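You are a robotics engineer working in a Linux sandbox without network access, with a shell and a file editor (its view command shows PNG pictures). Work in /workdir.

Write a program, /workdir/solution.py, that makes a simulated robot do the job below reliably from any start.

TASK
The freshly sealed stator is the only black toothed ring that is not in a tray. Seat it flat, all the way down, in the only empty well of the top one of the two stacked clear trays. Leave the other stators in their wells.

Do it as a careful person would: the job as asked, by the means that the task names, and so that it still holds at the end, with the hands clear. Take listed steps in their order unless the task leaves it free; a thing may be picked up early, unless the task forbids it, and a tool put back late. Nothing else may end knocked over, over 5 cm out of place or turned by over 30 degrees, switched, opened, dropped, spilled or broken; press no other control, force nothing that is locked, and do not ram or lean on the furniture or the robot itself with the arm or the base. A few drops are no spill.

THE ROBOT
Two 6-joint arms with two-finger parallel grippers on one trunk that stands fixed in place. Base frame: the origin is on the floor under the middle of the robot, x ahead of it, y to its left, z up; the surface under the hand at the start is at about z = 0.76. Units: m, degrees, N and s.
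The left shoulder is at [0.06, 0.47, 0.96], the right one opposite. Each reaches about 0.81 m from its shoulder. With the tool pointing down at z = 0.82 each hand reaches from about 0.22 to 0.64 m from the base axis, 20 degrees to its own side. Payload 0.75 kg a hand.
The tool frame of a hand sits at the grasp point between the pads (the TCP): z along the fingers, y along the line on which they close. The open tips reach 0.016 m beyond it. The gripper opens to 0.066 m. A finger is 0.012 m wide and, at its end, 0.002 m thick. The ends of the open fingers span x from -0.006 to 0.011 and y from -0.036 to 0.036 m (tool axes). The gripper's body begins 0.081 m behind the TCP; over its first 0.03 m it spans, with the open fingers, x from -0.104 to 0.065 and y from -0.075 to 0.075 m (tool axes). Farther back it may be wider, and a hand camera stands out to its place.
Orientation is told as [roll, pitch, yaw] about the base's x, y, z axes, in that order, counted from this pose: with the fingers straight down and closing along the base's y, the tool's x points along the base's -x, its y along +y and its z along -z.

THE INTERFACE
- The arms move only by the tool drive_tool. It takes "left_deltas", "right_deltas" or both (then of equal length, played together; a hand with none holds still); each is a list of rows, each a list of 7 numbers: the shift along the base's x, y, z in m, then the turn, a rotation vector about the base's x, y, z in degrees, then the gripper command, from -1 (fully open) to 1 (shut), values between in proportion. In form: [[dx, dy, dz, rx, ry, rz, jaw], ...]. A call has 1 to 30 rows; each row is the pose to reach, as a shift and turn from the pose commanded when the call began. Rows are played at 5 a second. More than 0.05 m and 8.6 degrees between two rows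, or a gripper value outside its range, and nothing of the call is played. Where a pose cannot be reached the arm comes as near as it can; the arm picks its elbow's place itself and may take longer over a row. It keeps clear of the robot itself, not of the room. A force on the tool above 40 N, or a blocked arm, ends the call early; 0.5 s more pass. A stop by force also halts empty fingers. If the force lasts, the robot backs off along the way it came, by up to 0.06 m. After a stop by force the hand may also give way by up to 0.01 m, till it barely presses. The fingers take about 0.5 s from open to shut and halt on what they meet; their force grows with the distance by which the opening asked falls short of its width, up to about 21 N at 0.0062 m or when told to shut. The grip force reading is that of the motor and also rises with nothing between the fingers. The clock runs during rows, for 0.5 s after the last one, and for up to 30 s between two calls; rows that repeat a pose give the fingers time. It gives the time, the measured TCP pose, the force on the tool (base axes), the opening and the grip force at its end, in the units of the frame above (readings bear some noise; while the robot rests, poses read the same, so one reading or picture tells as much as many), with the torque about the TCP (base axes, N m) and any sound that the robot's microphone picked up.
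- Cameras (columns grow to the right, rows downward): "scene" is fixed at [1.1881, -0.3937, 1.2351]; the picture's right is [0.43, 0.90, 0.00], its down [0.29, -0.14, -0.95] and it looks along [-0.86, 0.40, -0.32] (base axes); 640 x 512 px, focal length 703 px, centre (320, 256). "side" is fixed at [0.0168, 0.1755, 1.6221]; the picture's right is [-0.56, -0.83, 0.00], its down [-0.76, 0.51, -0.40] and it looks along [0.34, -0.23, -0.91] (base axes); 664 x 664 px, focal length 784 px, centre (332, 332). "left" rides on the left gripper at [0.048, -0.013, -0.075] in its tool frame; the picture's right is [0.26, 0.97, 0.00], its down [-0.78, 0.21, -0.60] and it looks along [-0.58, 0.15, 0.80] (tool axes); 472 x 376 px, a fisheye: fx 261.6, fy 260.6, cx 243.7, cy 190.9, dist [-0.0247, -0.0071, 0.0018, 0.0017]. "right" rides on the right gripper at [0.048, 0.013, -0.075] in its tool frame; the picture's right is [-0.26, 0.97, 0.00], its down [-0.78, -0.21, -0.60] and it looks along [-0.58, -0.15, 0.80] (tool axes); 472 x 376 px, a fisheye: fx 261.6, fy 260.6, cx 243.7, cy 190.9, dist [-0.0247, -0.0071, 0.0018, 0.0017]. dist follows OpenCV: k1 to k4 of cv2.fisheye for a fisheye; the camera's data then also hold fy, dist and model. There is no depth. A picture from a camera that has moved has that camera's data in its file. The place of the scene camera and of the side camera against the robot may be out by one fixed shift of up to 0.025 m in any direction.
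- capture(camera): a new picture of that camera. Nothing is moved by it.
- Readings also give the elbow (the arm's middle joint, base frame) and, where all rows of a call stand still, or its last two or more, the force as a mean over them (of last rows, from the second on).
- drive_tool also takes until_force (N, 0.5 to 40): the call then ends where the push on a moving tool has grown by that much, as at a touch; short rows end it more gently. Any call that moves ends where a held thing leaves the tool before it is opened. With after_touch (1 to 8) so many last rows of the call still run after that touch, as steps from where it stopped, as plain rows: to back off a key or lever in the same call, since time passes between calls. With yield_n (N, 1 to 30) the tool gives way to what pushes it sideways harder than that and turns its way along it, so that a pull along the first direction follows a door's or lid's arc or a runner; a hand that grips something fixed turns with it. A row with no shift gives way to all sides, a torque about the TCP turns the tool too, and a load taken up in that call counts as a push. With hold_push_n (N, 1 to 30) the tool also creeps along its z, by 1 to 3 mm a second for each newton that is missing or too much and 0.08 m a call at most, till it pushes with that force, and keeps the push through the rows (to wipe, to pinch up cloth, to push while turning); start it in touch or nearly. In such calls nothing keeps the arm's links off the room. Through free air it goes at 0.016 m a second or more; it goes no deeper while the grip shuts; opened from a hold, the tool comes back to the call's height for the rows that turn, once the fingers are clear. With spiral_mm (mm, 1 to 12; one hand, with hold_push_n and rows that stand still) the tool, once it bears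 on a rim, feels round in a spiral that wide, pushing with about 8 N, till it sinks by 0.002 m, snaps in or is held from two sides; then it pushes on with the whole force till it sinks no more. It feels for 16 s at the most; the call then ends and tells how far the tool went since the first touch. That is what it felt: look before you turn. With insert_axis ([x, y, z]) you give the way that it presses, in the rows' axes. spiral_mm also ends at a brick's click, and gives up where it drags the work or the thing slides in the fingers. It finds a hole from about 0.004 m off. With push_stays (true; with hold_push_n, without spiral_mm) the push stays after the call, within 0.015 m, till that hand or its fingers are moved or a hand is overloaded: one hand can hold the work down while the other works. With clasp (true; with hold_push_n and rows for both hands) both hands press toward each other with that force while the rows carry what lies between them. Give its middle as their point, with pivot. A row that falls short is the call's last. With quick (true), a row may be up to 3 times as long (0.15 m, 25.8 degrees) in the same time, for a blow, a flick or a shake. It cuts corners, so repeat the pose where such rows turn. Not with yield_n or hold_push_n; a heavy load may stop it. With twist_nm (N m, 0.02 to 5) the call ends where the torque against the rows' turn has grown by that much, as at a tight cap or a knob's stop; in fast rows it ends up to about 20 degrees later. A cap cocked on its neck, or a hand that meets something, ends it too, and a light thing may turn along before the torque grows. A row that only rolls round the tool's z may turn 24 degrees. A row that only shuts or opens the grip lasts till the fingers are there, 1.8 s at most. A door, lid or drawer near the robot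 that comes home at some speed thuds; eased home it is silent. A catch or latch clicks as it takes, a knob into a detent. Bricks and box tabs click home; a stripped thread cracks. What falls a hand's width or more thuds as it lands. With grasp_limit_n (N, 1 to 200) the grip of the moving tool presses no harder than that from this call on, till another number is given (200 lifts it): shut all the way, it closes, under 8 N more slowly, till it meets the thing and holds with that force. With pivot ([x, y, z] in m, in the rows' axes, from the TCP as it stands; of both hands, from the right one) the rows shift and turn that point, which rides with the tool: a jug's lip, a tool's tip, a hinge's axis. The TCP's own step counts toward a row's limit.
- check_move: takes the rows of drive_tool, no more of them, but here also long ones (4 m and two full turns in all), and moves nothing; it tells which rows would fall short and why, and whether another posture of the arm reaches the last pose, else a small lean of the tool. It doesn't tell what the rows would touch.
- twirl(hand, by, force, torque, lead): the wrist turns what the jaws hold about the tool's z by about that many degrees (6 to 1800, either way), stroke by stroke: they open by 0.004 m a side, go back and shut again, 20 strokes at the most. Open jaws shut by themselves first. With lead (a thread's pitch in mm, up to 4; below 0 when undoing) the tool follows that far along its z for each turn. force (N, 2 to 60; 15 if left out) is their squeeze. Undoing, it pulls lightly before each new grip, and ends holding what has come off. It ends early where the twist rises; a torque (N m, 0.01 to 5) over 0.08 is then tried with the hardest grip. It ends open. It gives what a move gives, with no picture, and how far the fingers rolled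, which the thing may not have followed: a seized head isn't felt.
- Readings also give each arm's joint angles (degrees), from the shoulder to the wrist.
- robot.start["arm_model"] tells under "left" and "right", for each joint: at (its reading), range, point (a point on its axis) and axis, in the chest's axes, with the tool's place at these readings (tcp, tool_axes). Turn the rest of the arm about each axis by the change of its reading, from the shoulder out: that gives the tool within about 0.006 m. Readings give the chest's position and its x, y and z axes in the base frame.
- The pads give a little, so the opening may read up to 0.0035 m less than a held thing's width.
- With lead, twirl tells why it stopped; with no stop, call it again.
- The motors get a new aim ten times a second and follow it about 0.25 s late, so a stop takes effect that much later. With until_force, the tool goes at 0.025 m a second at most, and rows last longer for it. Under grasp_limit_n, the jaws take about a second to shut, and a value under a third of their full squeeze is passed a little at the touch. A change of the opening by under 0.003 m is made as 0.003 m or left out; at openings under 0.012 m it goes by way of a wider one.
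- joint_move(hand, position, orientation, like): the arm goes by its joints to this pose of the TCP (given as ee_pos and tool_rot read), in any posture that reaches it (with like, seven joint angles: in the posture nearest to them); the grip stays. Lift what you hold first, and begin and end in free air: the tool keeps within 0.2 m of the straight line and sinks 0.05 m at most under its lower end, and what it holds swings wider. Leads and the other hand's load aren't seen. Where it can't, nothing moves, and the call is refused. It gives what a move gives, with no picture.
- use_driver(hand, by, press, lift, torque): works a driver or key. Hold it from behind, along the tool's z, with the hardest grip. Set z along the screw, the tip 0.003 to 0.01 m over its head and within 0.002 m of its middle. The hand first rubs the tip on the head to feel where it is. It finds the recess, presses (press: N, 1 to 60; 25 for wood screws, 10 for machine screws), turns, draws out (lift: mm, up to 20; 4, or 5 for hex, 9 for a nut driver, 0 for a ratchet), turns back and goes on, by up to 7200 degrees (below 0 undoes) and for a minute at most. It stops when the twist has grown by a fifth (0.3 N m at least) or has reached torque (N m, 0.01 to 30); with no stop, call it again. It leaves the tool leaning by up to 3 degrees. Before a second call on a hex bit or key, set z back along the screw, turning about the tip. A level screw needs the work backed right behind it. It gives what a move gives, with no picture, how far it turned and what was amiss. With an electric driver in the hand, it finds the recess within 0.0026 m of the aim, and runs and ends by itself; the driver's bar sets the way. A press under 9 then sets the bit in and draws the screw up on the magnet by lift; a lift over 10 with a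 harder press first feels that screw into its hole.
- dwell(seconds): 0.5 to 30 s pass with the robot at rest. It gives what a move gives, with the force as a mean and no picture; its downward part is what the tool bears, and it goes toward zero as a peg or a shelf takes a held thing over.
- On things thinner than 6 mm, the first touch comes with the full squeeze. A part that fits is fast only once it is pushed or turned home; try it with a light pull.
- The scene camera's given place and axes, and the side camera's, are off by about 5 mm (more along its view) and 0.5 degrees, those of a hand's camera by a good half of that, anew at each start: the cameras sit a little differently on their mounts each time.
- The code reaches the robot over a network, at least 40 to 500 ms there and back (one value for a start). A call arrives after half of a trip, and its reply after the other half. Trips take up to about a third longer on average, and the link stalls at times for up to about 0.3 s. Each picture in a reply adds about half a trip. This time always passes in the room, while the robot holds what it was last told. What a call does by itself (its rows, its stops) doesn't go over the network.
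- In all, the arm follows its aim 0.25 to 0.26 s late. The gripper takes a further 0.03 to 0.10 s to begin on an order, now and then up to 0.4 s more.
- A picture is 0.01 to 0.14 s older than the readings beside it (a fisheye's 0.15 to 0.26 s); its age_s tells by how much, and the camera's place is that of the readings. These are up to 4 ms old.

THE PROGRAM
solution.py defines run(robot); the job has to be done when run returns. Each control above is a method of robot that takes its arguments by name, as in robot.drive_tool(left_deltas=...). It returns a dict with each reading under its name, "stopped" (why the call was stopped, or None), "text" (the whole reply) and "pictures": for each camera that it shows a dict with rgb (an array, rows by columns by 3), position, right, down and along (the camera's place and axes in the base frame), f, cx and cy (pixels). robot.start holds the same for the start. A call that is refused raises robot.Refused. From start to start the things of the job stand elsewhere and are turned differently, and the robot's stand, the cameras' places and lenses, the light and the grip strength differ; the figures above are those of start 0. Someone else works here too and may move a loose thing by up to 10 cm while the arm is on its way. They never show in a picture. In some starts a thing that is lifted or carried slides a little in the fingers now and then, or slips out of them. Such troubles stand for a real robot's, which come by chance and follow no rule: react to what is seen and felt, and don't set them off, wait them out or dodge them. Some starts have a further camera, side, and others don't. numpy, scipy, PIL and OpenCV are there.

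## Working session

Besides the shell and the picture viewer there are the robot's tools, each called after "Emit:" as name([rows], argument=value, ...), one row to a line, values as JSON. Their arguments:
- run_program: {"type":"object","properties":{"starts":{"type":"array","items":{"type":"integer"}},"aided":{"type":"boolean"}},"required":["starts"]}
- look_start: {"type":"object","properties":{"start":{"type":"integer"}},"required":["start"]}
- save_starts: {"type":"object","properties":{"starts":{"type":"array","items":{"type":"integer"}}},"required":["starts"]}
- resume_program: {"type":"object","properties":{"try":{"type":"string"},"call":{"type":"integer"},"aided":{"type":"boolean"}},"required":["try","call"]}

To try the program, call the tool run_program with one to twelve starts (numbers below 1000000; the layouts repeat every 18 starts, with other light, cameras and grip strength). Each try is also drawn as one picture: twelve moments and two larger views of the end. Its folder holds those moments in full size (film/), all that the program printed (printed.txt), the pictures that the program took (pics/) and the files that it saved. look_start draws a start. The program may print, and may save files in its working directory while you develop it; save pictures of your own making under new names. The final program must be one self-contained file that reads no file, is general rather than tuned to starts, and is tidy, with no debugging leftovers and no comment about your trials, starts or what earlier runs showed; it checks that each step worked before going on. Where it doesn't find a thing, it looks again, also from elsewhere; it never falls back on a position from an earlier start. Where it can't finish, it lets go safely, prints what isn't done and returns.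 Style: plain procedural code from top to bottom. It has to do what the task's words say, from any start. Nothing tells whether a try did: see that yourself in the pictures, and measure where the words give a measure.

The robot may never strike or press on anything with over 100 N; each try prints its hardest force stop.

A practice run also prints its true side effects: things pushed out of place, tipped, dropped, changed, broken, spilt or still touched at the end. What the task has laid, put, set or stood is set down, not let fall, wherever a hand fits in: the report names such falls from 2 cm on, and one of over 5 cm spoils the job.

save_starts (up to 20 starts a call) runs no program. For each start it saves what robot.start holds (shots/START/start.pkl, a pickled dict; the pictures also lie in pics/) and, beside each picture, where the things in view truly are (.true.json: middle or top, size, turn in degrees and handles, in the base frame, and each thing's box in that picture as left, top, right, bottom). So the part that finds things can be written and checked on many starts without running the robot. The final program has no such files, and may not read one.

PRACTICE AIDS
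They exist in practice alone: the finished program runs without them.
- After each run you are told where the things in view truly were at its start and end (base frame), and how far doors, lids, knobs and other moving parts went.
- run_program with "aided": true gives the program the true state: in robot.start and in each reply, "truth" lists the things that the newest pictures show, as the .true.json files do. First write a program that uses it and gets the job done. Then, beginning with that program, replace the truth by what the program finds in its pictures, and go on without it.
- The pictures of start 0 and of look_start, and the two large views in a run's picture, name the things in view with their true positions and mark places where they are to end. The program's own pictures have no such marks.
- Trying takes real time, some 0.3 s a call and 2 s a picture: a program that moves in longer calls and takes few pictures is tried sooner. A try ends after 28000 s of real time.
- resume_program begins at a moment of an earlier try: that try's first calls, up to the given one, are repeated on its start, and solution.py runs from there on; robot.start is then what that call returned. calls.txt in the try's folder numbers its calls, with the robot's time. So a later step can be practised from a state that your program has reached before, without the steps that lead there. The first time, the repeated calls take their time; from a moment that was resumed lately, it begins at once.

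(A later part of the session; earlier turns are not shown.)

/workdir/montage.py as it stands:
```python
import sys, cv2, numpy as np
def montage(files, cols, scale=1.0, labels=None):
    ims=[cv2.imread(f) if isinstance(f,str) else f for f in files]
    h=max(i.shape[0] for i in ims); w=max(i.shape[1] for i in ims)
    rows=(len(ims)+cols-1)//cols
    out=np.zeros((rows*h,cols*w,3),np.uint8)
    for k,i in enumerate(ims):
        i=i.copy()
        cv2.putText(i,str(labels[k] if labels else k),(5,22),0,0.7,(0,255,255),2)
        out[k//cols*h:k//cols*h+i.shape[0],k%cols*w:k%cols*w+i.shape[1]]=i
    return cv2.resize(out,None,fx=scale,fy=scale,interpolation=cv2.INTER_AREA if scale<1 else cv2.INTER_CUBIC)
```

View /workdir/runs/008_start4/film.png

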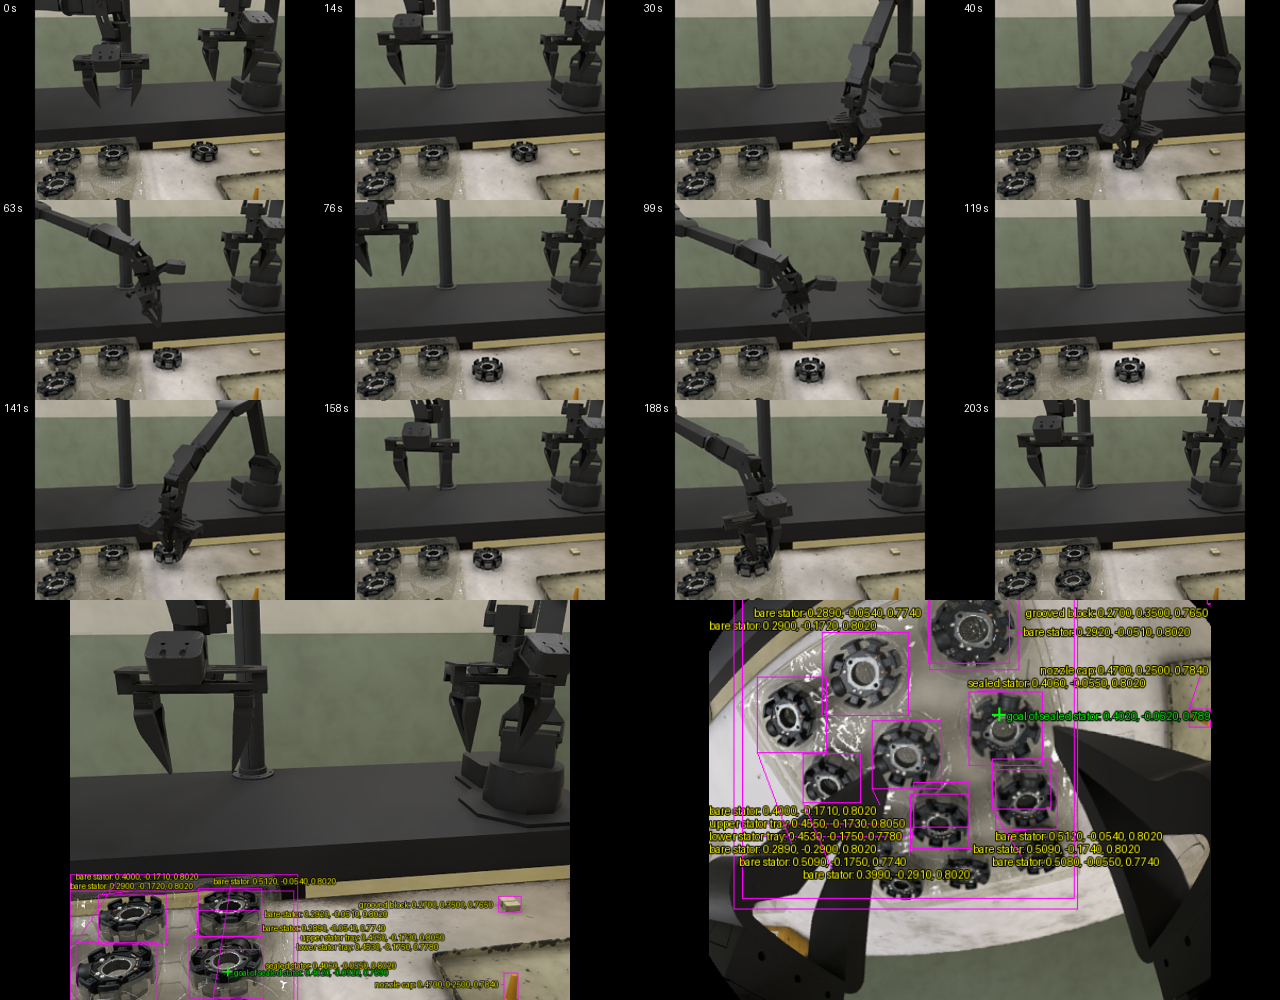

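```bash
cd /workdir; ls; wc -l main.py trace.py; cat main.py
```

```text
D.pkl
D2.pkl
camoff.pkl
dev.py
exp1.py
lib.py
main.py
model.py
montage.py
motion.py
motion_dev.py
pics
pv.py
runs
shots
solution.py
start0
t1.py
t10.py
t11.py
t12.py
t13.py
t14.py
t2.py
t3.py
t4.py
t5.py
t6.py
t7.py
t8.py
t9.py
tmp
trace.py
vision.py
  797 main.py
   58 trace.py
  855 total
"""Seats the loose stator in the empty well of the upper tray.

Stators are found by fitting a drawn model to the pictures. The clear tray is read from the grid that
its stators form. The loose stator is pinched by its wall, one finger in the bore and one on a pole
shoe, and lowered into the well until it bears. Lengths are in m unless a comment says mm.
"""
from itertools import chain, permutations, product

import cv2
import numpy as np
from numpy.linalg import norm
from scipy.ndimage import map_coordinates, maximum_filter
from scipy.spatial.transform import Rotation

UP = np.array([0.0, 0.0, 1.0])
DOWNWARD = np.diag([-1.0, 1.0, -1.0])  # tool axes with the fingers straight down
SIDE = {"left": 1, "right": -1}
OTHER = {"left": "right", "right": "left"}

BENCH = 0.76
HALF_HEIGHT = 0.013  # of a stator
HUB_TOP = 0.0085  # above a stator's middle
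WALL = 0.025  # from a stator's axis to the middle of its wall
TRAY_RIM = 0.07  # from the outer wells to the tray's edge
TRAY_TOP = 0.021  # above the middle of a seated stator
PATCH = 112  # side of the square in which a stator is fitted, mm
MATCH = 0.48  # least correlation that counts as a stator

OPEN, READY = 0.066, 0.044  # finger gaps
EASY_REACH, FULL_REACH = 0.548, 0.585  # shoulder to wrist; a straighter arm reads its friction as force
PLAY = np.radians([0.2, 1.1, 0.5, 0.2, 0.3, 0.25])  # how far friction lets each joint trail its command
REST = (0.27, 0.30, 1.0)  # places of the left hand; those of the right are mirrored
LOOKOUTS = [(0.32, 0.14, 1.04), (0.26, 0.04, 1.0), (0.40, 0.14, 1.0), (0.38, 0.28, 1.06), (0.23, 0.24, 1.06)]

# One finger in tool axes, y counted from its pad.
TIP = np.array([[-1.6, 0, 16.5], [8.1, 0, 16.5], [8.1, 2, 16.5]]) / 1000
TIP_EDGES = [(TIP[0] + [-0.0126, 0.0035, -0.035], TIP[0]), (TIP[0], TIP[1]),
             (TIP[2], TIP[2] + [0.0069, 0.0157, -0.035])]
FINGER = np.vstack([TIP, np.array([[-28, 7, -57], [-28, 40, -57], [19, 5, -40], [19, 27, -40]]) / 1000])
KNUCKLE = np.array([[23, 5, -42], [23, 27, -42], [27, 6, -52], [27, 27, -52], [18, 6, -75],
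                    [18, 31, -75], [-28, 7, -57], [-28, 7, -75]]) / 1000
BODY = np.array(list(product((-0.104, 0.065), (-0.075, 0.0, 0.075), [-0.081])))


def turn(vector):
    return Rotation.from_rotvec(vector).as_matrix()


def angle_between(axes, other):
    return np.degrees(Rotation.from_matrix(axes @ other.T).magnitude())


def alignment(start, end):
    """The shortest turn that takes one unit vector to another."""
    axis = np.cross(start, end)
    return turn(axis * np.arctan2(norm(axis), start @ end) / (norm(axis) + 1e-12))


def blur(image, sigma):
    return cv2.GaussianBlur(image, (0, 0), sigma)


# ---------------------------------------------------------------- pictures

def make_view(picture):
    """A picture with its camera's axes, its grey levels and the mask of its usable pixels."""
    grey = np.sqrt(np.asarray(picture["rgb"], np.float32).mean(2))
    rows, columns = np.indices(grey.shape)
    clear = np.hypot(columns - picture["cx"], rows - picture["cy"]) < (picture["f"] if "dist" in picture else np.inf)
    axes = np.array([picture["right"], picture["down"], picture["along"]], float).T
    return dict(picture, position=np.array(picture["position"], float), axes=axes, grey=grey, clear=np.float32(clear))


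def pixels(view, points):
    q = (np.asarray(points) - view["position"]) @ view["axes"]
    if "dist" in view:
        radius = np.hypot(q[..., 0], q[..., 1]) + 1e-9
        angle = np.arctan2(radius, q[..., 2])
        scale = angle * np.polyval([*view["dist"][::-1], 1.0], angle ** 2) / radius
    else:
        scale = 1 / np.maximum(q[..., 2], 1e-3)
    return np.stack([view["f"] * scale * q[..., 0] + view["cx"],
                     view.get("fy", view["f"]) * scale * q[..., 1] + view["cy"]], -1)


def sample(view, points):
    uv = np.float32(pixels(view, points))
    return cv2.remap(view["grey"], uv, None, cv2.INTER_LINEAR), cv2.remap(view["clear"], uv, None, cv2.INTER_NEAREST)


def hide(view, corners):
    """Masks out the convex solid with these corners."""
    mix = np.linspace(0, 1, 8)[:, None, None, None]
    points = (corners[:, None] * mix + corners[None] * (1 - mix)).reshape(-1, 3)
    outline = cv2.convexHull(np.int32(np.round(pixels(view, points))))
    cv2.fillConvexPoly(view["clear"], outline, 0)
    cv2.polylines(view["clear"], [outline], True, 0, 6)


def fit_mount(view, gap):
    """How far a hand camera sits from its given place, from the finger tips in a view in tool axes.

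    Also gives the share of the tips' outline that was found.
    """
    grey = blur(np.log(view["grey"] ** 2 + 15), 1.0)
    along = np.linspace(0.12, 0.88, 14)[:, None]
    edges = [((np.array(edge) + [0, gap / 2, 0]) * [1, side, 1], side) for side in (-1, 1) for edge in TIP_EDGES]
    points = np.vstack([a + (b - a) * along for (a, b), _ in edges])
    ahead = np.vstack([a + (b - a) * (along + 0.01) for (a, b), _ in edges])
    sides = np.repeat([side for _, side in edges], len(along))[:, None]
    shift = np.zeros(3)
    for reach in (16, 12, 8, 5, 3, 2):
        uv = pixels(view, points - shift)
        way = pixels(view, ahead - shift) - uv
        out = sides * way[:, ::-1] * [1, -1] / norm(way, axis=1)[:, None]
        steps = np.arange(-reach, reach + 0.05, 0.1)
        line = uv[:, None] + steps[:, None] * out[:, None]
        outer, inner = (map_coordinates(grey, (line + s * out[:, None]).T[::-1], order=1).T for s in (1, -1))
        miss, trust = steps[(outer - inner).argmax(1)], np.clip((outer - inner).max(1) / 0.4 - 0.4, 0, 1)
        slope = np.stack([((pixels(view, points - shift - d) - uv) * out).sum(1) for d in np.eye(3) * 0.001], 1)
        step = np.zeros(3)
        for _ in range(10):
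            weight = trust / np.hypot(1, (miss - slope @ step) / (0.3 * reach))
            step = np.linalg.lstsq(np.vstack([slope * weight[:, None], np.eye(3) * 0.2]),
                                   np.r_[miss * weight, -shift * 200], rcond=None)[0]
        shift = shift + step * 0.001
    return shift, np.mean((np.abs(miss) < 1) & (trust > 0.3))


# ---------------------------------------------------------------- stators in a picture

def stator_slices():
    """The stator as level slices of shade and cover, at 1 mm a pixel. Its wound pole lies along x."""
    y, x = np.indices((257, 257), np.float32) / 2 - 64
    r, angle = np.hypot(x, y), np.arctan2(y, x)
    folded = (angle + np.pi / 8) % (np.pi / 4) - np.pi / 8
    u, v = r * np.cos(folded), np.abs(r * np.sin(folded))
    wound = np.abs(angle) < np.pi / 8
    ear_u, ear_v = np.abs(r * np.cos(angle + 3 * np.pi / 8)), np.abs(r * np.sin(angle + 3 * np.pi / 8))
    ear = np.hypot(ear_u - 19.3, ear_v)
    plate = (r < 17.5) | (ear < 4.0) | ((0.73 * ear_u + 0.68 * ear_v < 17.5) & (ear_u > 9.6) & (ear_u < 19.2))
    hub, core = (u < 25) & (r > 13.5), ~wound & (v < 4.9) & (u > 24) & (r < 36.5)
    shoe = ~wound & (r > 35.5) & (r < 38.5) & (v < 9.9)
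    slices = [(0.0, np.dstack([12 + 1.7 * (r < 27) - 5.4 / (1 + np.exp((r - 36.5) / 3)), 1 + 0 * r]))]
    for z in (0.5, 3, 5.5, 8, 10.5, 13, 15.5, 18, 20, 21.5, 24, 26):
        shade = np.zeros_like(r)
        shade[wound & (u > 24) & (u < 38.3) & (np.hypot(v, z - 13) < 12.3)] = 6.1
        if 5 < z < 21:
            shade[hub | core] = 4.3
            shade[hub & (r < 16.4)] = 6.0
        if z == 21.5:
            shade[hub | core] = 6.5
            shade[hub & plate] = 10.6
            shade[ear < 2.2] = 2.6
        shade[shoe] = 6.4 if z == 26 else 4.3
        shade[shoe & (r > 37.2) & (2 < z < 22)] = 9.5
        slices.append((z, np.dstack([shade, shade > 0])))
    return [(z / 1000 - HALF_HEIGHT, blur(np.float32(layer), 0.9)[::2, ::2].copy()) for z, layer in slices]


SLICES = stator_slices()


def cut_patch(view, place):
    """The picture round a place as a plain lens aimed at it would show it, at 1 mm a pixel."""
    distance = norm(place - view["position"])
    sight = (place - view["position"]) / distance
    across = np.cross(view["axes"][:, 1], sight)
    across /= norm(across)
    frame = np.array([across, np.cross(sight, across), sight])
    lens = np.array([[distance * 1000, 0, PATCH / 2], [0, distance * 1000, PATCH / 2], [0, 0, 1]]) @ frame
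    down, right = np.indices((PATCH, PATCH)) - PATCH / 2
    grey, clear = sample(view, place + np.dstack([right, down]) @ frame[:2] / 1000)
    disc = np.hypot(down, right) < 48
    return dict(grey=grey, clear=clear * disc, cover=clear[disc].mean(), frame=frame, lens=lens,
                eye=view["position"], distance=distance, softness=1100 * distance / view["f"])


def draw_stator(patch, place, axes):
    image = 0
    for height, layer in SLICES:
        origin = place - patch["eye"] + axes @ [-0.064, -0.064, height]
        warp = patch["lens"] @ np.column_stack([axes[:, 0] / 1000, axes[:, 1] / 1000, origin])
        seen = cv2.warpPerspective(layer, warp, (PATCH, PATCH), borderMode=cv2.BORDER_REPLICATE)
        image = image * (1 - seen[..., 1]) + seen[..., 0]
    return blur(image, patch["softness"])


def detail(image, clear, sigma):
    """The band of detail that is compared, free of grain and of slow changes in light."""
    fine, broad = (blur(np.float32(image * clear), s) / (blur(clear, s) + 1e-6) for s in (sigma, 3 + 2 * sigma))
    return (fine - broad) * clear


def search_stator(view, place, axes, spins, reach):
    """The best place and axes among these spins (degrees) and shifts across the view (up to reach, mm)."""
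    patch = cut_patch(view, place)
    seen, clear = np.pad(detail(patch["grey"], patch["clear"], 1.5), reach), np.pad(patch["clear"], reach)
    trials = []
    for spin in np.radians(spins):
        spun = axes @ turn(UP * spin)
        drawn = detail(draw_stator(patch, place, spun), np.ones_like(patch["clear"]), 1.5)
        match = cv2.matchTemplate(seen, drawn, cv2.TM_CCORR)
        match /= np.sqrt(np.abs(cv2.matchTemplate(clear, drawn ** 2, cv2.TM_CCORR)) + 1)
        _, score, _, at = cv2.minMaxLoc(match)
        trials.append((score, place + np.subtract(at, reach) @ patch["frame"][:2] / 1000, spun))
    return max(trials, key=lambda trial: trial[0])[1:]


def refine_stator(view, place, axes, sigma, tilt):
    """Robust least squares on a stator's place and spin, and on its tilt if asked."""
    patch = cut_patch(view, place)
    if patch["cover"] < 0.3:
        return dict(place=place, axes=axes, score=0.0, cover=patch["cover"])
    used = patch["clear"] > 0
    units = np.zeros((6, 6))
    units[:3, :3] = patch["frame"] * [[0.0005], [0.0005], [0.01 * patch["distance"]]]
    units[3:, 3:] = 0.02 * axes.T[::-1]
    units = units[:6 if tilt else 4]

    def model(change):
        drawn = draw_stator(patch, place + change[:3], turn(change[3:]) @ axes)
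        return detail(drawn, patch["clear"], sigma)[used]

    change = np.zeros(6)
    seen, drawn = detail(patch["grey"], patch["clear"], sigma)[used], model(change)
    slopes = np.stack([model(unit) - drawn for unit in units], 1)
    for _ in range(4):
        weight, basis = np.ones(len(seen)), np.column_stack([slopes, drawn])
        for _ in range(2):
            step = np.linalg.lstsq(basis * weight[:, None], seen * weight, rcond=None)[0]
            weight = 1 / np.hypot(1, (seen - basis @ step) / (0.7 * seen.std() + 1e-6))
        change = change + np.clip(step[:-1] / max(step[-1], 0.2), -3, 3) @ units
        drawn = model(change)
    score = seen @ drawn / (norm(seen) * norm(drawn) + 1e-6)
    return dict(place=place + change[:3], axes=turn(change[3:]) @ axes, score=score, cover=patch["cover"])


def track_stator(view, place, axes, tilt=True):
    """The stator that is near this place and these axes, or None."""
    place, axes = search_stator(view, place, axes, (-20, -10, 0, 10, 20), 12)
    fit = dict(place=place, axes=axes)
    for sigma in (2.2, 1.4, 0.8):
        fit = refine_stator(view, fit["place"], fit["axes"], sigma, tilt)
    return fit if fit["score"] > MATCH else None


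def fit_stator(view, place, normal=UP, tilt=False):
    """The stator of unknown spin that is near this place, or None."""
    place, axes = search_stator(view, place, alignment(UP, normal), range(0, 180, 15), 12)
    rough = refine_stator(view, place, axes, 2.5, tilt)
    if rough["score"] < 0.35:
        return None
    return track_stator(view, *search_stator(view, rough["place"], rough["axes"], range(0, 360, 15), 4), tilt)


def ring_spots(view, height):
    """Places at this height where a bright hub plate lies within a dark ring, the likeliest first."""
    xs, ys = np.arange(0.08, 0.85, 0.002), np.arange(-0.62, 0.62, 0.002)
    grid = np.stack([*np.meshgrid(xs, ys, indexing="ij"), np.full((len(xs), len(ys)), height + HUB_TOP)], -1)
    grey, clear = sample(view, grid)
    sight = grid - view["position"]
    clear = clear * (-sight[..., 2] > 0.25 * norm(sight, axis=2))
    r = np.hypot(*(np.indices((49, 49)) - 24)) * 2
    shape = np.interp(r, [12, 13.5, 16.5, 20, 35, 43], [0, 1, 1, -0.6, -0.6, 0.2])
    window = ((r > 12) & (r < 46)) * (16 / np.maximum(r, 16)) ** 2

    def total(image, kernel):
        weights = np.float32(kernel * window / window.sum())
        return cv2.filter2D(np.float32(image * clear), -1, weights, borderType=cv2.BORDER_CONSTANT)

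    share = np.maximum(total(1, 1), 1e-3)
    mean_grey, mean_shape = total(grey, 1) / share, total(1, shape) / share
    spread = (total(grey ** 2, 1) / share - mean_grey ** 2 + 0.15) * (total(1, shape ** 2) / share - mean_shape ** 2)
    match = (total(grey, shape) / share - mean_grey * mean_shape) / np.sqrt(np.maximum(spread, 1e-6)) * (share > 0.45)
    peaks = (match == maximum_filter(match, 25)) & (match > 0.28)
    return grid[peaks][np.argsort(-match[peaks])[:40]] - UP * HUB_TOP


def find_stators(view, height):
    found = []
    for place in ring_spots(view, height):
        fit = fit_stator(view, place)
        if fit and all(norm(fit["place"] - known["place"]) > 0.02 for known in found):
            found.append(fit)
    return found


# ---------------------------------------------------------------- arms

def tool_pose(rig, hand):
    """The TCP and the tool's axes, freed of the lean that the readings don't show."""
    axes = Rotation.from_euler("xyz", rig["now"][hand + "_tool_rot"], degrees=True).as_matrix() @ DOWNWARD
    return np.array(rig["now"][hand + "_ee_pos"], float), rig[hand]["lean"] @ axes


def pose_error(rig, hand, position, axes):
    here, present = tool_pose(rig, hand)
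    return np.r_[position - here, Rotation.from_matrix(axes @ present.T).as_rotvec()]


def finger_gap(rig, hand):
    return rig["now"][hand + "_finger_gap"]


def stretch(rig, hand, position, axes):
< truncated lines 345-520 >
..., the nearest to the well first."""
    offsets = tray["cells"] @ tray["steps"]
    return tray["well"] + offsets[np.argsort(norm(offsets, axis=1))[1:]]


def sweep(rig, hands):
    """Takes the hands to one lookout after another and yields each time a hand stands at one."""
    for place, hand in product(LOOKOUTS, hands):
        travel(rig, OTHER[hand], own_side(OTHER[hand], REST))
        travel(rig, hand, own_side(hand, place))
        yield hand


def find_tray(rig):
    """The tray and the hand that is to serve it, or None."""
    for hand in chain(["right"], sweep(rig, ("right", "left"))):
        view = look(rig, hand)
        tray = read_tray(view, find_stators(view, BENCH + 0.035))
        if tray:
            level(rig, hand, view, tray, [])
            return dict(tray, hand="left" if tray["well"][1] > 0 else "right")
    return None


def follow_tray(view, tray):
    """Corrects the tray's pose by the well's neighbours in a close view. Tells how many were seen."""
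    rows, misses = [np.diag([1 / 0.01] * 3 + [1 / 0.025] * 3)], [np.zeros(6)]
    for place in neighbours(tray)[:7]:
        fit = fit_stator(view, place, tray["normal"])
        if fit and norm(fit["place"] - place) < 0.03:
            patch = cut_patch(view, place)
            doubt = np.array([[0.002], [0.002], [0.02 * patch["distance"]]]) / fit["cover"] ** 2
            rows.append(patch["frame"] / doubt @ np.c_[np.eye(3), np.cross(np.eye(3), place - view["tcp"]).T])
            misses.append(patch["frame"] / doubt @ (fit["place"] - place))
    change = np.linalg.lstsq(np.vstack(rows), np.concatenate(misses), rcond=None)[0]
    spin = turn(change[3:])
    tray.update(well=view["tcp"] + spin @ (tray["well"] - view["tcp"]) + change[:3],
                steps=tray["steps"] @ spin.T, normal=spin @ tray["normal"])
    return len(rows) - 1


# ---------------------------------------------------------------- the sealed stator

def is_sealed(rig, view, tray, stator, margin):
    """Whether a stator is none of those that the trays hold; margin allows for the view's error."""
    place = stator["place"]
    if beyond_wells(tray, place) > margin + 0.02:
        return min(stretch(rig, hand, place, DOWNWARD) for hand in SIDE) < 0.75
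    sight = (place - view["position"]) / norm(place - view["position"])
    in_line = norm(np.cross(neighbours(tray) - place, sight), axis=1).min() < margin
    height = place[2] - tray["well"][2]
    return stator["cover"] > 0.8 and height > (margin if in_line else -0.015)


def is_seated(tray, stator):
    offset = stator["place"] - tray["well"]
    flat = stator["axes"][:, 2] @ tray["normal"] > np.cos(np.radians(7))
    return flat and norm(offset[:2]) < 0.01 and abs(offset @ tray["normal"]) < 0.005


def sealed_among(rig, view, tray, stators, margin):
    """The sealed stator among those of a view, with its tilt, or None."""
    for stator in sorted(stators, key=lambda fit: -fit["score"]):
        if is_sealed(rig, view, tray, stator, margin):
            return track_stator(view, stator["place"], stator["axes"])
    return None


def overlook(rig, tray):
    """Looks down on the well, reads the tray anew and gives the sealed stator if that view shows it."""
    hand = tray["hand"]
    travel(rig, OTHER[hand], own_side(OTHER[hand], REST))
    travel(rig, hand, tray["well"] + own_side(hand, (-0.07, 0.02, 0.22)))
    view = look(rig, hand)
    stators = find_stators(view, BENCH + 0.035)
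    anew = read_tray(view, stators)
    if anew and len(anew["cells"]) >= len(tray["cells"]):
        tray.update(anew)
    else:
        follow_tray(view, tray)
    level(rig, hand, view, tray, stators)
    return sealed_among(rig, view, tray, stators, 0.02)


def find_sealed(rig, tray):
    """The sealed stator from over the tray, else from any camera, else from the lookouts; or None."""
    stator = overlook(rig, tray)
    cameras = [camera for camera in rig["robot"].start["pictures"] if camera != tray["hand"]]
    cameras.sort(key=lambda camera: camera not in SIDE)
    for camera in [] if stator else chain(cameras, sweep(rig, (OTHER[tray["hand"]], tray["hand"]))):
        view = look(rig, camera)
        stator = sealed_among(rig, view, tray, find_stators(view, BENCH + HALF_HEIGHT), 0.05)
        if stator:
            break
    return stator


# ---------------------------------------------------------------- picking up

def grip_pose(stator, grip, height=0.0):
    """The tool's pose for a grip that is given in the stator's axes, this far above it."""
    return stator["place"] + stator["axes"] @ (grip["position"] + UP * height), stator["axes"] @ grip["axes"]


def tray_clearance(tray, position, axes):
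    """How far the ready fingers and the gripper's body stay from the tray, beside it or above it."""
    share = np.linspace(0, 1, 8)[:, None, None]
    finger = (FINGER[1] * (1 - share) + FINGER[3:] * share).reshape(-1, 3) + [0, READY / 2, 0]
    points = position + np.vstack([finger, finger * [1, -1, 1], BODY]) @ axes.T
    return np.maximum(beyond_wells(tray, points) - TRAY_RIM, points[:, 2] - tray["well"][2] - TRAY_TOP).min()


def plan_grip(rig, hand, tray, stator, reach):
    """The easiest pinch on a bare pole within this reach, or None. A lean about the pads gains reach."""
    on_tray = beyond_wells(tray, stator["place"]) < TRAY_RIM
    grips = []
    for pole, finger, lean in product(range(1, 8), (-1, 1), range(-20, 21, 5)):
        out = turn(UP * pole * np.pi / 4)[:, 0]
        axes = turn(out * np.radians(lean)) @ np.column_stack([np.cross(UP, out * finger), out * finger, -UP])
        grip = dict(position=out * WALL + UP * 0.002 - axes @ [0.003, 0, 0.0095], axes=axes)
        position, axes = grip_pose(stator, grip)
        needed = stretch(rig, hand, position + UP * 0.08, axes)
        room = 1.0 if on_tray else tray_clearance(tray, position, axes)
        if needed < reach and room > 0.002 and wrist_allows(hand, axes):
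            cost = abs(lean) / 10 + (max(needed - 0.52, 0) / 0.02) ** 2 + max(0.02 - room, 0) / 0.005
            cost += 1.5 * (finger != SIDE[hand]) + angle_between(axes, tool_pose(rig, hand)[1]) / 90
            grips.append((cost, grip))
    return min(grips, key=lambda entry: entry[0])[1] if grips else None


def choose_hand(rig, tray, stator):
    """The hand that serves the tray if it reaches the stator with ease, else the other; or None."""
    near, far = tray["hand"], OTHER[tray["hand"]]
    for hand, reach in ((near, EASY_REACH), (far, EASY_REACH), (near, FULL_REACH), (far, FULL_REACH)):
        if plan_grip(rig, hand, tray, stator, reach):
            return hand, reach
    return None, None


def held_stator(rig, hand, held):
    """Looks at the stator in the fingers and notes how it lies in tool axes. Gives the view, or None if it is gone."""
    if not 0.018 < finger_gap(rig, hand) < 0.034:
        return None
    view = look(rig, hand)
    position, axes = tool_pose(rig, hand)
    fit = track_stator(view, position + axes @ held["place"], axes @ held["axes"])
    if fit:
        held.update(place=(fit["place"] - position) @ axes, axes=axes.T @ fit["axes"])
    rim = [[0.042 * np.cos(a), 0.042 * np.sin(a), z] for a in np.radians(range(0, 360, 20)) for z in (-0.013, 0.013)]
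    hide(view, position + (held["place"] + rim @ held["axes"].T) @ axes.T)
    return view


def pick_up(rig, hand, tray, stator, reach):
    """Pinches the stator's wall, looking at it on the way down. Gives its pose in tool axes, or None."""
    travel(rig, OTHER[hand], own_side(OTHER[hand], REST))
    position, axes = grip_pose(stator, plan_grip(rig, hand, tray, stator, reach))
    if not travel(rig, hand, position + UP * 0.05 - axes[:, 2] * 0.06, axes, 0.01):
        return None
    view = look(rig, hand)
    stator = (fit_stator(view, stator["place"], stator["axes"][:, 2], True)
              or sealed_among(rig, view, tray, find_stators(view, BENCH + HALF_HEIGHT), 0.04))
    grip = stator and plan_grip(rig, hand, tray, stator, reach + 0.008)
    if not grip:
        return None
    set_gap(rig, hand, READY)
    position, axes = grip_pose(stator, grip, 0.09)
    if norm(pose_error(rig, hand, position, axes)[:2]) > 0.025 and not move(rig, hand, position, axes, 0.01):
        return None
    for height in (0.055, 0.028, 0.028, 0.028):
        if not move(rig, hand, *grip_pose(stator, grip, height), 0.003, 0.015):
            return None
        stator = track_stator(look(rig, hand), stator["place"], stator["axes"])
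        if stator is None:
            return None
        miss = pose_error(rig, hand, *grip_pose(stator, grip))[:3] @ stator["axes"]
        if height < 0.03 and norm(miss[:2]) < 0.0035:
            break
    for _ in range(2):
        drive(rig, hand, *grip_pose(stator, grip), 0.008)
        stator = track_stator(look(rig, hand), stator["place"], stator["axes"])
        if stator is None:
            return None
        miss = pose_error(rig, hand, *grip_pose(stator, grip))[:3] @ stator["axes"]
        if miss[2] > -0.003:
            break
    if norm(miss[:2]) > 0.007 or miss[2] < -0.006:
        return None
    set_gap(rig, hand, 0.0)
    held = dict(place=-grip["position"] @ grip["axes"], axes=grip["axes"].T)
    if held_stator(rig, hand, held):
        return held
    set_gap(rig, hand, READY)
    return None


# ---------------------------------------------------------------- carrying and setting down

def carry_pose(held, place, axes, normal=UP):
    """The tool's pose nearest these axes that has the held stator at this place, square to the normal."""
    axes = alignment(axes @ held["axes"][:, 2], normal) @ axes
    return place - axes @ held["place"], axes


def best_heading(rig, hand, held, place, toward):
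    """Tool axes for setting down at this place within easy reach, the camera facing toward a point."""
    choices = []
    for spin in np.radians(np.arange(0, 360, 10)):
        position, axes = carry_pose(held, place + UP * 0.06, turn(UP * spin) @ tool_pose(rig, hand)[1])
        if wrist_allows(hand, axes):
            strain = (max(stretch(rig, hand, position, axes) - 0.52, 0) / 0.02) ** 2
            choices.append((strain + axes[:, 0] @ (toward - place) / norm(toward - place), axes))
    return min(choices, key=lambda choice: choice[0])[1] if choices else tool_pose(rig, hand)[1]


def carry(rig, hand, held, place, axes, within, normal=UP):
    """Brings the held stator to a place, allowing for slides. Gives the last view, or None if it is lost."""
    for _ in range(3):
        move(rig, hand, *carry_pose(held, place, axes, normal), within, 0.015)
        view = held_stator(rig, hand, held)
        if view is None or norm(pose_error(rig, hand, *carry_pose(held, place, axes, normal))[:3]) < within + 0.004:
            break
    return view


def held_place(rig, hand, held):
    position, axes = tool_pose(rig, hand)
    return position + axes @ held["place"]


def lift(rig, hand, held, height):
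    place = held_place(rig, hand, held)
    return carry(rig, hand, held, np.r_[place[:2], max(height, place[2] + 0.03)], tool_pose(rig, hand)[1], 0.008)


def lower(rig, hand, held, place, axes, normal=UP):
    """Lowers the held stator onto a place until it bears. Gives how far above the place it came to rest."""
    for height in (0.012, -0.005, -0.011, -0.017, -0.023):
        position, aim = carry_pose(held, place + UP * height, axes, normal)
        ran = drive(rig, hand, position, aim, 0.007)
        short = -pose_error(rig, hand, position, aim)[2]
        if not ran or short > (0.007 if height > 0 else 0.003):
            break
    return height + short


def let_go(rig, hand):
    """Opens the fingers a little, so that neither pushes anything, and draws them straight out."""
    set_gap(rig, hand, max(finger_gap(rig, hand) + 0.008, 0.034))
    position, axes = tool_pose(rig, hand)
    move(rig, hand, position + UP * 0.045, axes, 0.012, 0.01)


def spot_beside(rig, tray, place):
    """A spot on the bench along the tray's side toward this place, as near both shoulders as can be."""
    wells = tray["well"] + tray["cells"] @ tray["steps"]
    outward = max((sign * step / norm(step) for step in tray["steps"] for sign in (-1, 1)),
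                  key=lambda way: place @ way - (wells @ way).max())
    spots = [np.r_[spot[:2], BENCH + HALF_HEIGHT] for spot in wells + outward * (TRAY_RIM + 0.075)
             if beyond_wells(tray, spot) > TRAY_RIM]
    return min(spots, key=lambda spot: max(stretch(rig, hand, spot, DOWNWARD) for hand in SIDE))


def put_on_bench(rig, hand, tray, held, spot):
    """Sets the held stator down at a spot on the bench."""
    on_tray = beyond_wells(tray, held_place(rig, hand, held)) < TRAY_RIM + 0.05
    height = tray["well"][2] + 0.06 if on_tray else spot[2] + 0.04
    axes = best_heading(rig, hand, held, spot, tray["well"])
    if lift(rig, hand, held, height) and carry(rig, hand, held, np.r_[spot[:2], height], axes, 0.006):
        lower(rig, hand, held, spot, axes)


def put_in_well(rig, hand, tray, held):
    """Lowers the held stator to the floor of the well. Tells whether the hand may open now."""
    axes = best_heading(rig, hand, held, tray["well"], neighbours(tray).mean(0))
    for _ in range(3):
        if not lift(rig, hand, held, tray["well"][2] + 0.06):
            return True
        for height, within in ((0.06, 0.008), (0.045, 0.003)):
            view = carry(rig, hand, held, tray["well"] + UP * height, axes, within, tray["normal"])
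            if view is None:
                return True
            seen = follow_tray(view, tray)
        if not seen:
            return False
        rest = lower(rig, hand, held, tray["well"], axes, tray["normal"])
        if held_stator(rig, hand, held) is None or held_place(rig, hand, held)[2] < tray["well"][2] + 0.007:
            return True
    return False


def run(robot):
    rig = make_rig(robot)
    tray = find_tray(rig)
    if tray is None:
        print("Not done: found no tray of stators with one empty well.")
        return
    for tries_left in range(10, -1, -1):
        stator = find_sealed(rig, tray)
        if stator is None:
            print("Not done: the sealed stator is nowhere to be seen.")
            return
        if is_seated(tray, stator):
            print("Done: the sealed stator lies flat in the well, level with its neighbours.")
            return
        hand, reach = choose_hand(rig, tray, stator)
        if hand is None or not tries_left:
            print("Not done: the sealed stator is not seated", "and is out of reach." if hand is None else "yet.")
            return
        held = pick_up(rig, hand, tray, stator, reach)
        if held:
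            if hand != tray["hand"] or not put_in_well(rig, hand, tray, held):
                put_on_bench(rig, hand, tray, held, spot_beside(rig, tray, own_side(OTHER[tray["hand"]], REST)))
            let_go(rig, hand)
        travel(rig, hand, own_side(hand, LOOKOUTS[0]))
        set_gap(rig, hand, OPEN)
```

```bash
cd /workdir; cat trace.py; cat dev.py; cat pv.py; ls runs
```

```text
# ======== development trace ========
import pickle as _pk, time as _time, traceback as _tb
np.set_printoptions(linewidth=200, suppress=True, precision=4)
_LOG = []
_G = {}
def _f(x):
    if isinstance(x, dict) and 'score' in x:
        a = x['axes']; return 'fit(%s n%s yaw %.0f s%.2f c%.2f)' % (np.round(x['place'], 4), np.round(np.degrees(np.arcsin(a[:2, 2])), 1), np.degrees(np.arctan2(a[1, 0], a[0, 0])), x['score'], x['cover'])
    if isinstance(x, dict) and 'well' in x: return 'tray(%s steps %s cells %d n%s)' % (x['well'], np.round(x['steps'][:, :2], 4).tolist(), len(x['cells']), np.round(np.degrees(x['normal'][:2]), 1))
    if isinstance(x, dict) and 'grey' in x: return 'view'
    if isinstance(x, dict) and 'place' in x: return 'held(%s n%s)' % (np.round(x['place'] * 1000, 1), np.round(np.degrees(np.arcsin(x['axes'][:2, 2])), 1))
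    if isinstance(x, dict) and 'position' in x: return 'grip(%s lean %.0f)' % (np.round(x['position'] * 1000, 1), np.degrees(np.arccos(-x['axes'][2, 2])))
    if isinstance(x, (tuple, list)): return '[%s]' % ', '.join(_f(y) for y in x) if len(x) < 4 else '%d items' % len(x)
    return str(x)
def _wrap(name, extra=None):
    fn = globals()[name]
    def w(*a, **k):
        r = fn(*a, **k); print('  %s -> %s %s' % (name, _f(r), extra(*a) if extra else '')); return r
    globals()[name] = w
for _n in ('find_tray', 'find_sealed', 'overlook', 'choose_hand', 'pick_up', 'put_in_well', 'lower', 'spot_beside', 'plan_grip', 'read_tray'): _wrap(_n)
_wrap('follow_tray', lambda v, t: _f(t))
_wrap('held_stator', lambda r, h, held: _f(held) + ' at %s gap %s' % (held_place(r, h, held), finger_gap(r, h)))
_wrap('is_seated', lambda t, s: 'off %s' % np.round((s['place'] - t['well']) * 1000, 1))
_track = track_stator
def track_stator(view, place, axes, tilt=True):
    r = _track(view, place, axes, tilt)
    if tilt and _LOG: _LOG[-1]['fits'].append(r); print('     track', _f(r))
    return r
_drive = drive
def drive(rig, hand, position, axes, *a, **k):
    r = _drive(rig, hand, position, axes, *a, **k); S = rig['now']; e = pose_error(rig, hand, position, axes)
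    print('      t%.0f %s to %s rot %s err %s %s F %s reach %.3f %s' % (S['time'], hand, position, S[hand + '_tool_rot'], np.round(e[:3] * 1000, 1), np.round(np.degrees(e[3:]), 1), S[hand + '_force'], stretch(rig, hand, position, axes), 'STOP ' + S['stopped'] if S['stopped'] else ''))
    return r
def look(rig, camera):
    reply = rig['robot'].capture(camera=camera); picture = reply['pictures'][camera]
    view = hand_view(rig, camera, picture) if camera in SIDE else make_view(picture)
    import sys
    tag = sys._getframe(1).f_code.co_name
    _LOG.append(dict(tag=tag, cam=camera, pic=picture, truth=reply.get('truth'), fits=[], arm={k: v for k, v in rig.get(camera, {}).items() if k != 'model'},
                     S={k: v for k, v in rig['now'].items() if k not in ('truth', 'arm_model', 'pictures')}))
    t = [t for t in reply.get('truth') or [] if 'sealed' in t['name']]
    print('    #%d look %s %s %s' % (len(_LOG) - 1, camera, tag, 'TRUTH %s yaw %s tilt %s' % (t[0]['centre'], t[0]['yaw'], t[0]['tilt']) if t else ''))
    return view
_run = run
def run(robot):
    import io, contextlib
    _LOG.clear(); buf = io.StringIO(); t0 = _time.process_time()
    try:
        with contextlib.redirect_stdout(buf): _run(robot)
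    except Exception:
        buf.write(_tb.format_exc()); raise
    finally:
        _pk.dump(_LOG, open('log.pkl', 'wb')); open('trace.txt', 'w').write(buf.getvalue())
        for line in buf.getvalue().splitlines():
            if not line.startswith(' ') or 'STOP' in line or any(k in line for k in ('choose_hand', 'pick_up ->', 'is_seated -> True', 'lower ->')): print(line[-170:])
        print('cpu %.0f s' % (_time.process_time() - t0))
import pickle, time
exec(open('/workdir/main.py').read())
from montage import montage
import lib
np.set_printoptions(linewidth=200, suppress=True, precision=4)
def thing(T, n): return [t for t in T if n in t['name']][0]
def logview(e):
    h=e['cam']; rig=dict(now=e['S']); rig[h]=dict(e['arm']); rig[h].setdefault('mount_seen',1)
    return rig,(hand_view(rig,h,e['pic']) if h in('left','right') else make_view(e['pic']))
def loadlog(n): return pickle.load(open(f'/workdir/runs/{n}/log.pkl','rb'))
def overlay(v,fs,g=0.7):
    im=np.ascontiguousarray(lib.gam(v['rgb'][:,:,::-1],g)); a=np.linspace(0,6.283,40)
    for f in fs:
        if not f: continue
        for r,z in ((0.0385,0.013),(0.0135,0.0085)):
            P=f['place']+np.c_[r*np.cos(a),r*np.sin(a),0*a+z]@f['axes'].T
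            cv2.polylines(im,[np.int32(pixels(v,P)*16)],True,(0,255,0),1,cv2.LINE_AA,4)
        u=pixels(v,f['place']+f['axes']@[0.033,0,0.013]); cv2.circle(im,tuple(u.astype(int).clip(-999,999)),2,(0,0,255),-1)
        u=pixels(v,f['place']); cv2.putText(im,'%d/%d'%(f.get('score',0)*100,f['place'][2]*1000),tuple((u+[-25,5]).astype(int).clip(-999,999)),0,0.4,(0,255,255))
    return im
class Fake:
    def __init__(s,i): s.start=pickle.load(open(f'/workdir/shots/{i}/start.pkl','rb'))
    def capture(s,camera): return s.start
import sys,pickle,cv2,numpy as np; from montage import montage; from lib import gam
L=pickle.load(open(f'runs/{sys.argv[1]}/log.pkl','rb'))
sel=eval(sys.argv[2]) if len(sys.argv)>2 else range(len(L))
sel=[i for i in sel if i<len(L)]
cv2.imwrite('tmp/m.png',montage([gam(L[i]['pic']['rgb'][:,:,::-1],0.7)[:376*2] if L[i]['cam'] in('left','right') else cv2.resize(gam(L[i]['pic']['rgb'][:,:,::-1],0.7),(472,376)) for i in sel],int(sys.argv[3]) if len(sys.argv)>3 else 4,float(sys.argv[4]) if len(sys.argv)>4 else 1,['%d %s'%(i,L[i]['tag']) for i in sel]))
002_start2
003_start2
003_start5
004_start0
004_start13
004_start7
005_start13
006_start16
007_start16
008_start0
008_start4
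008_start7
```

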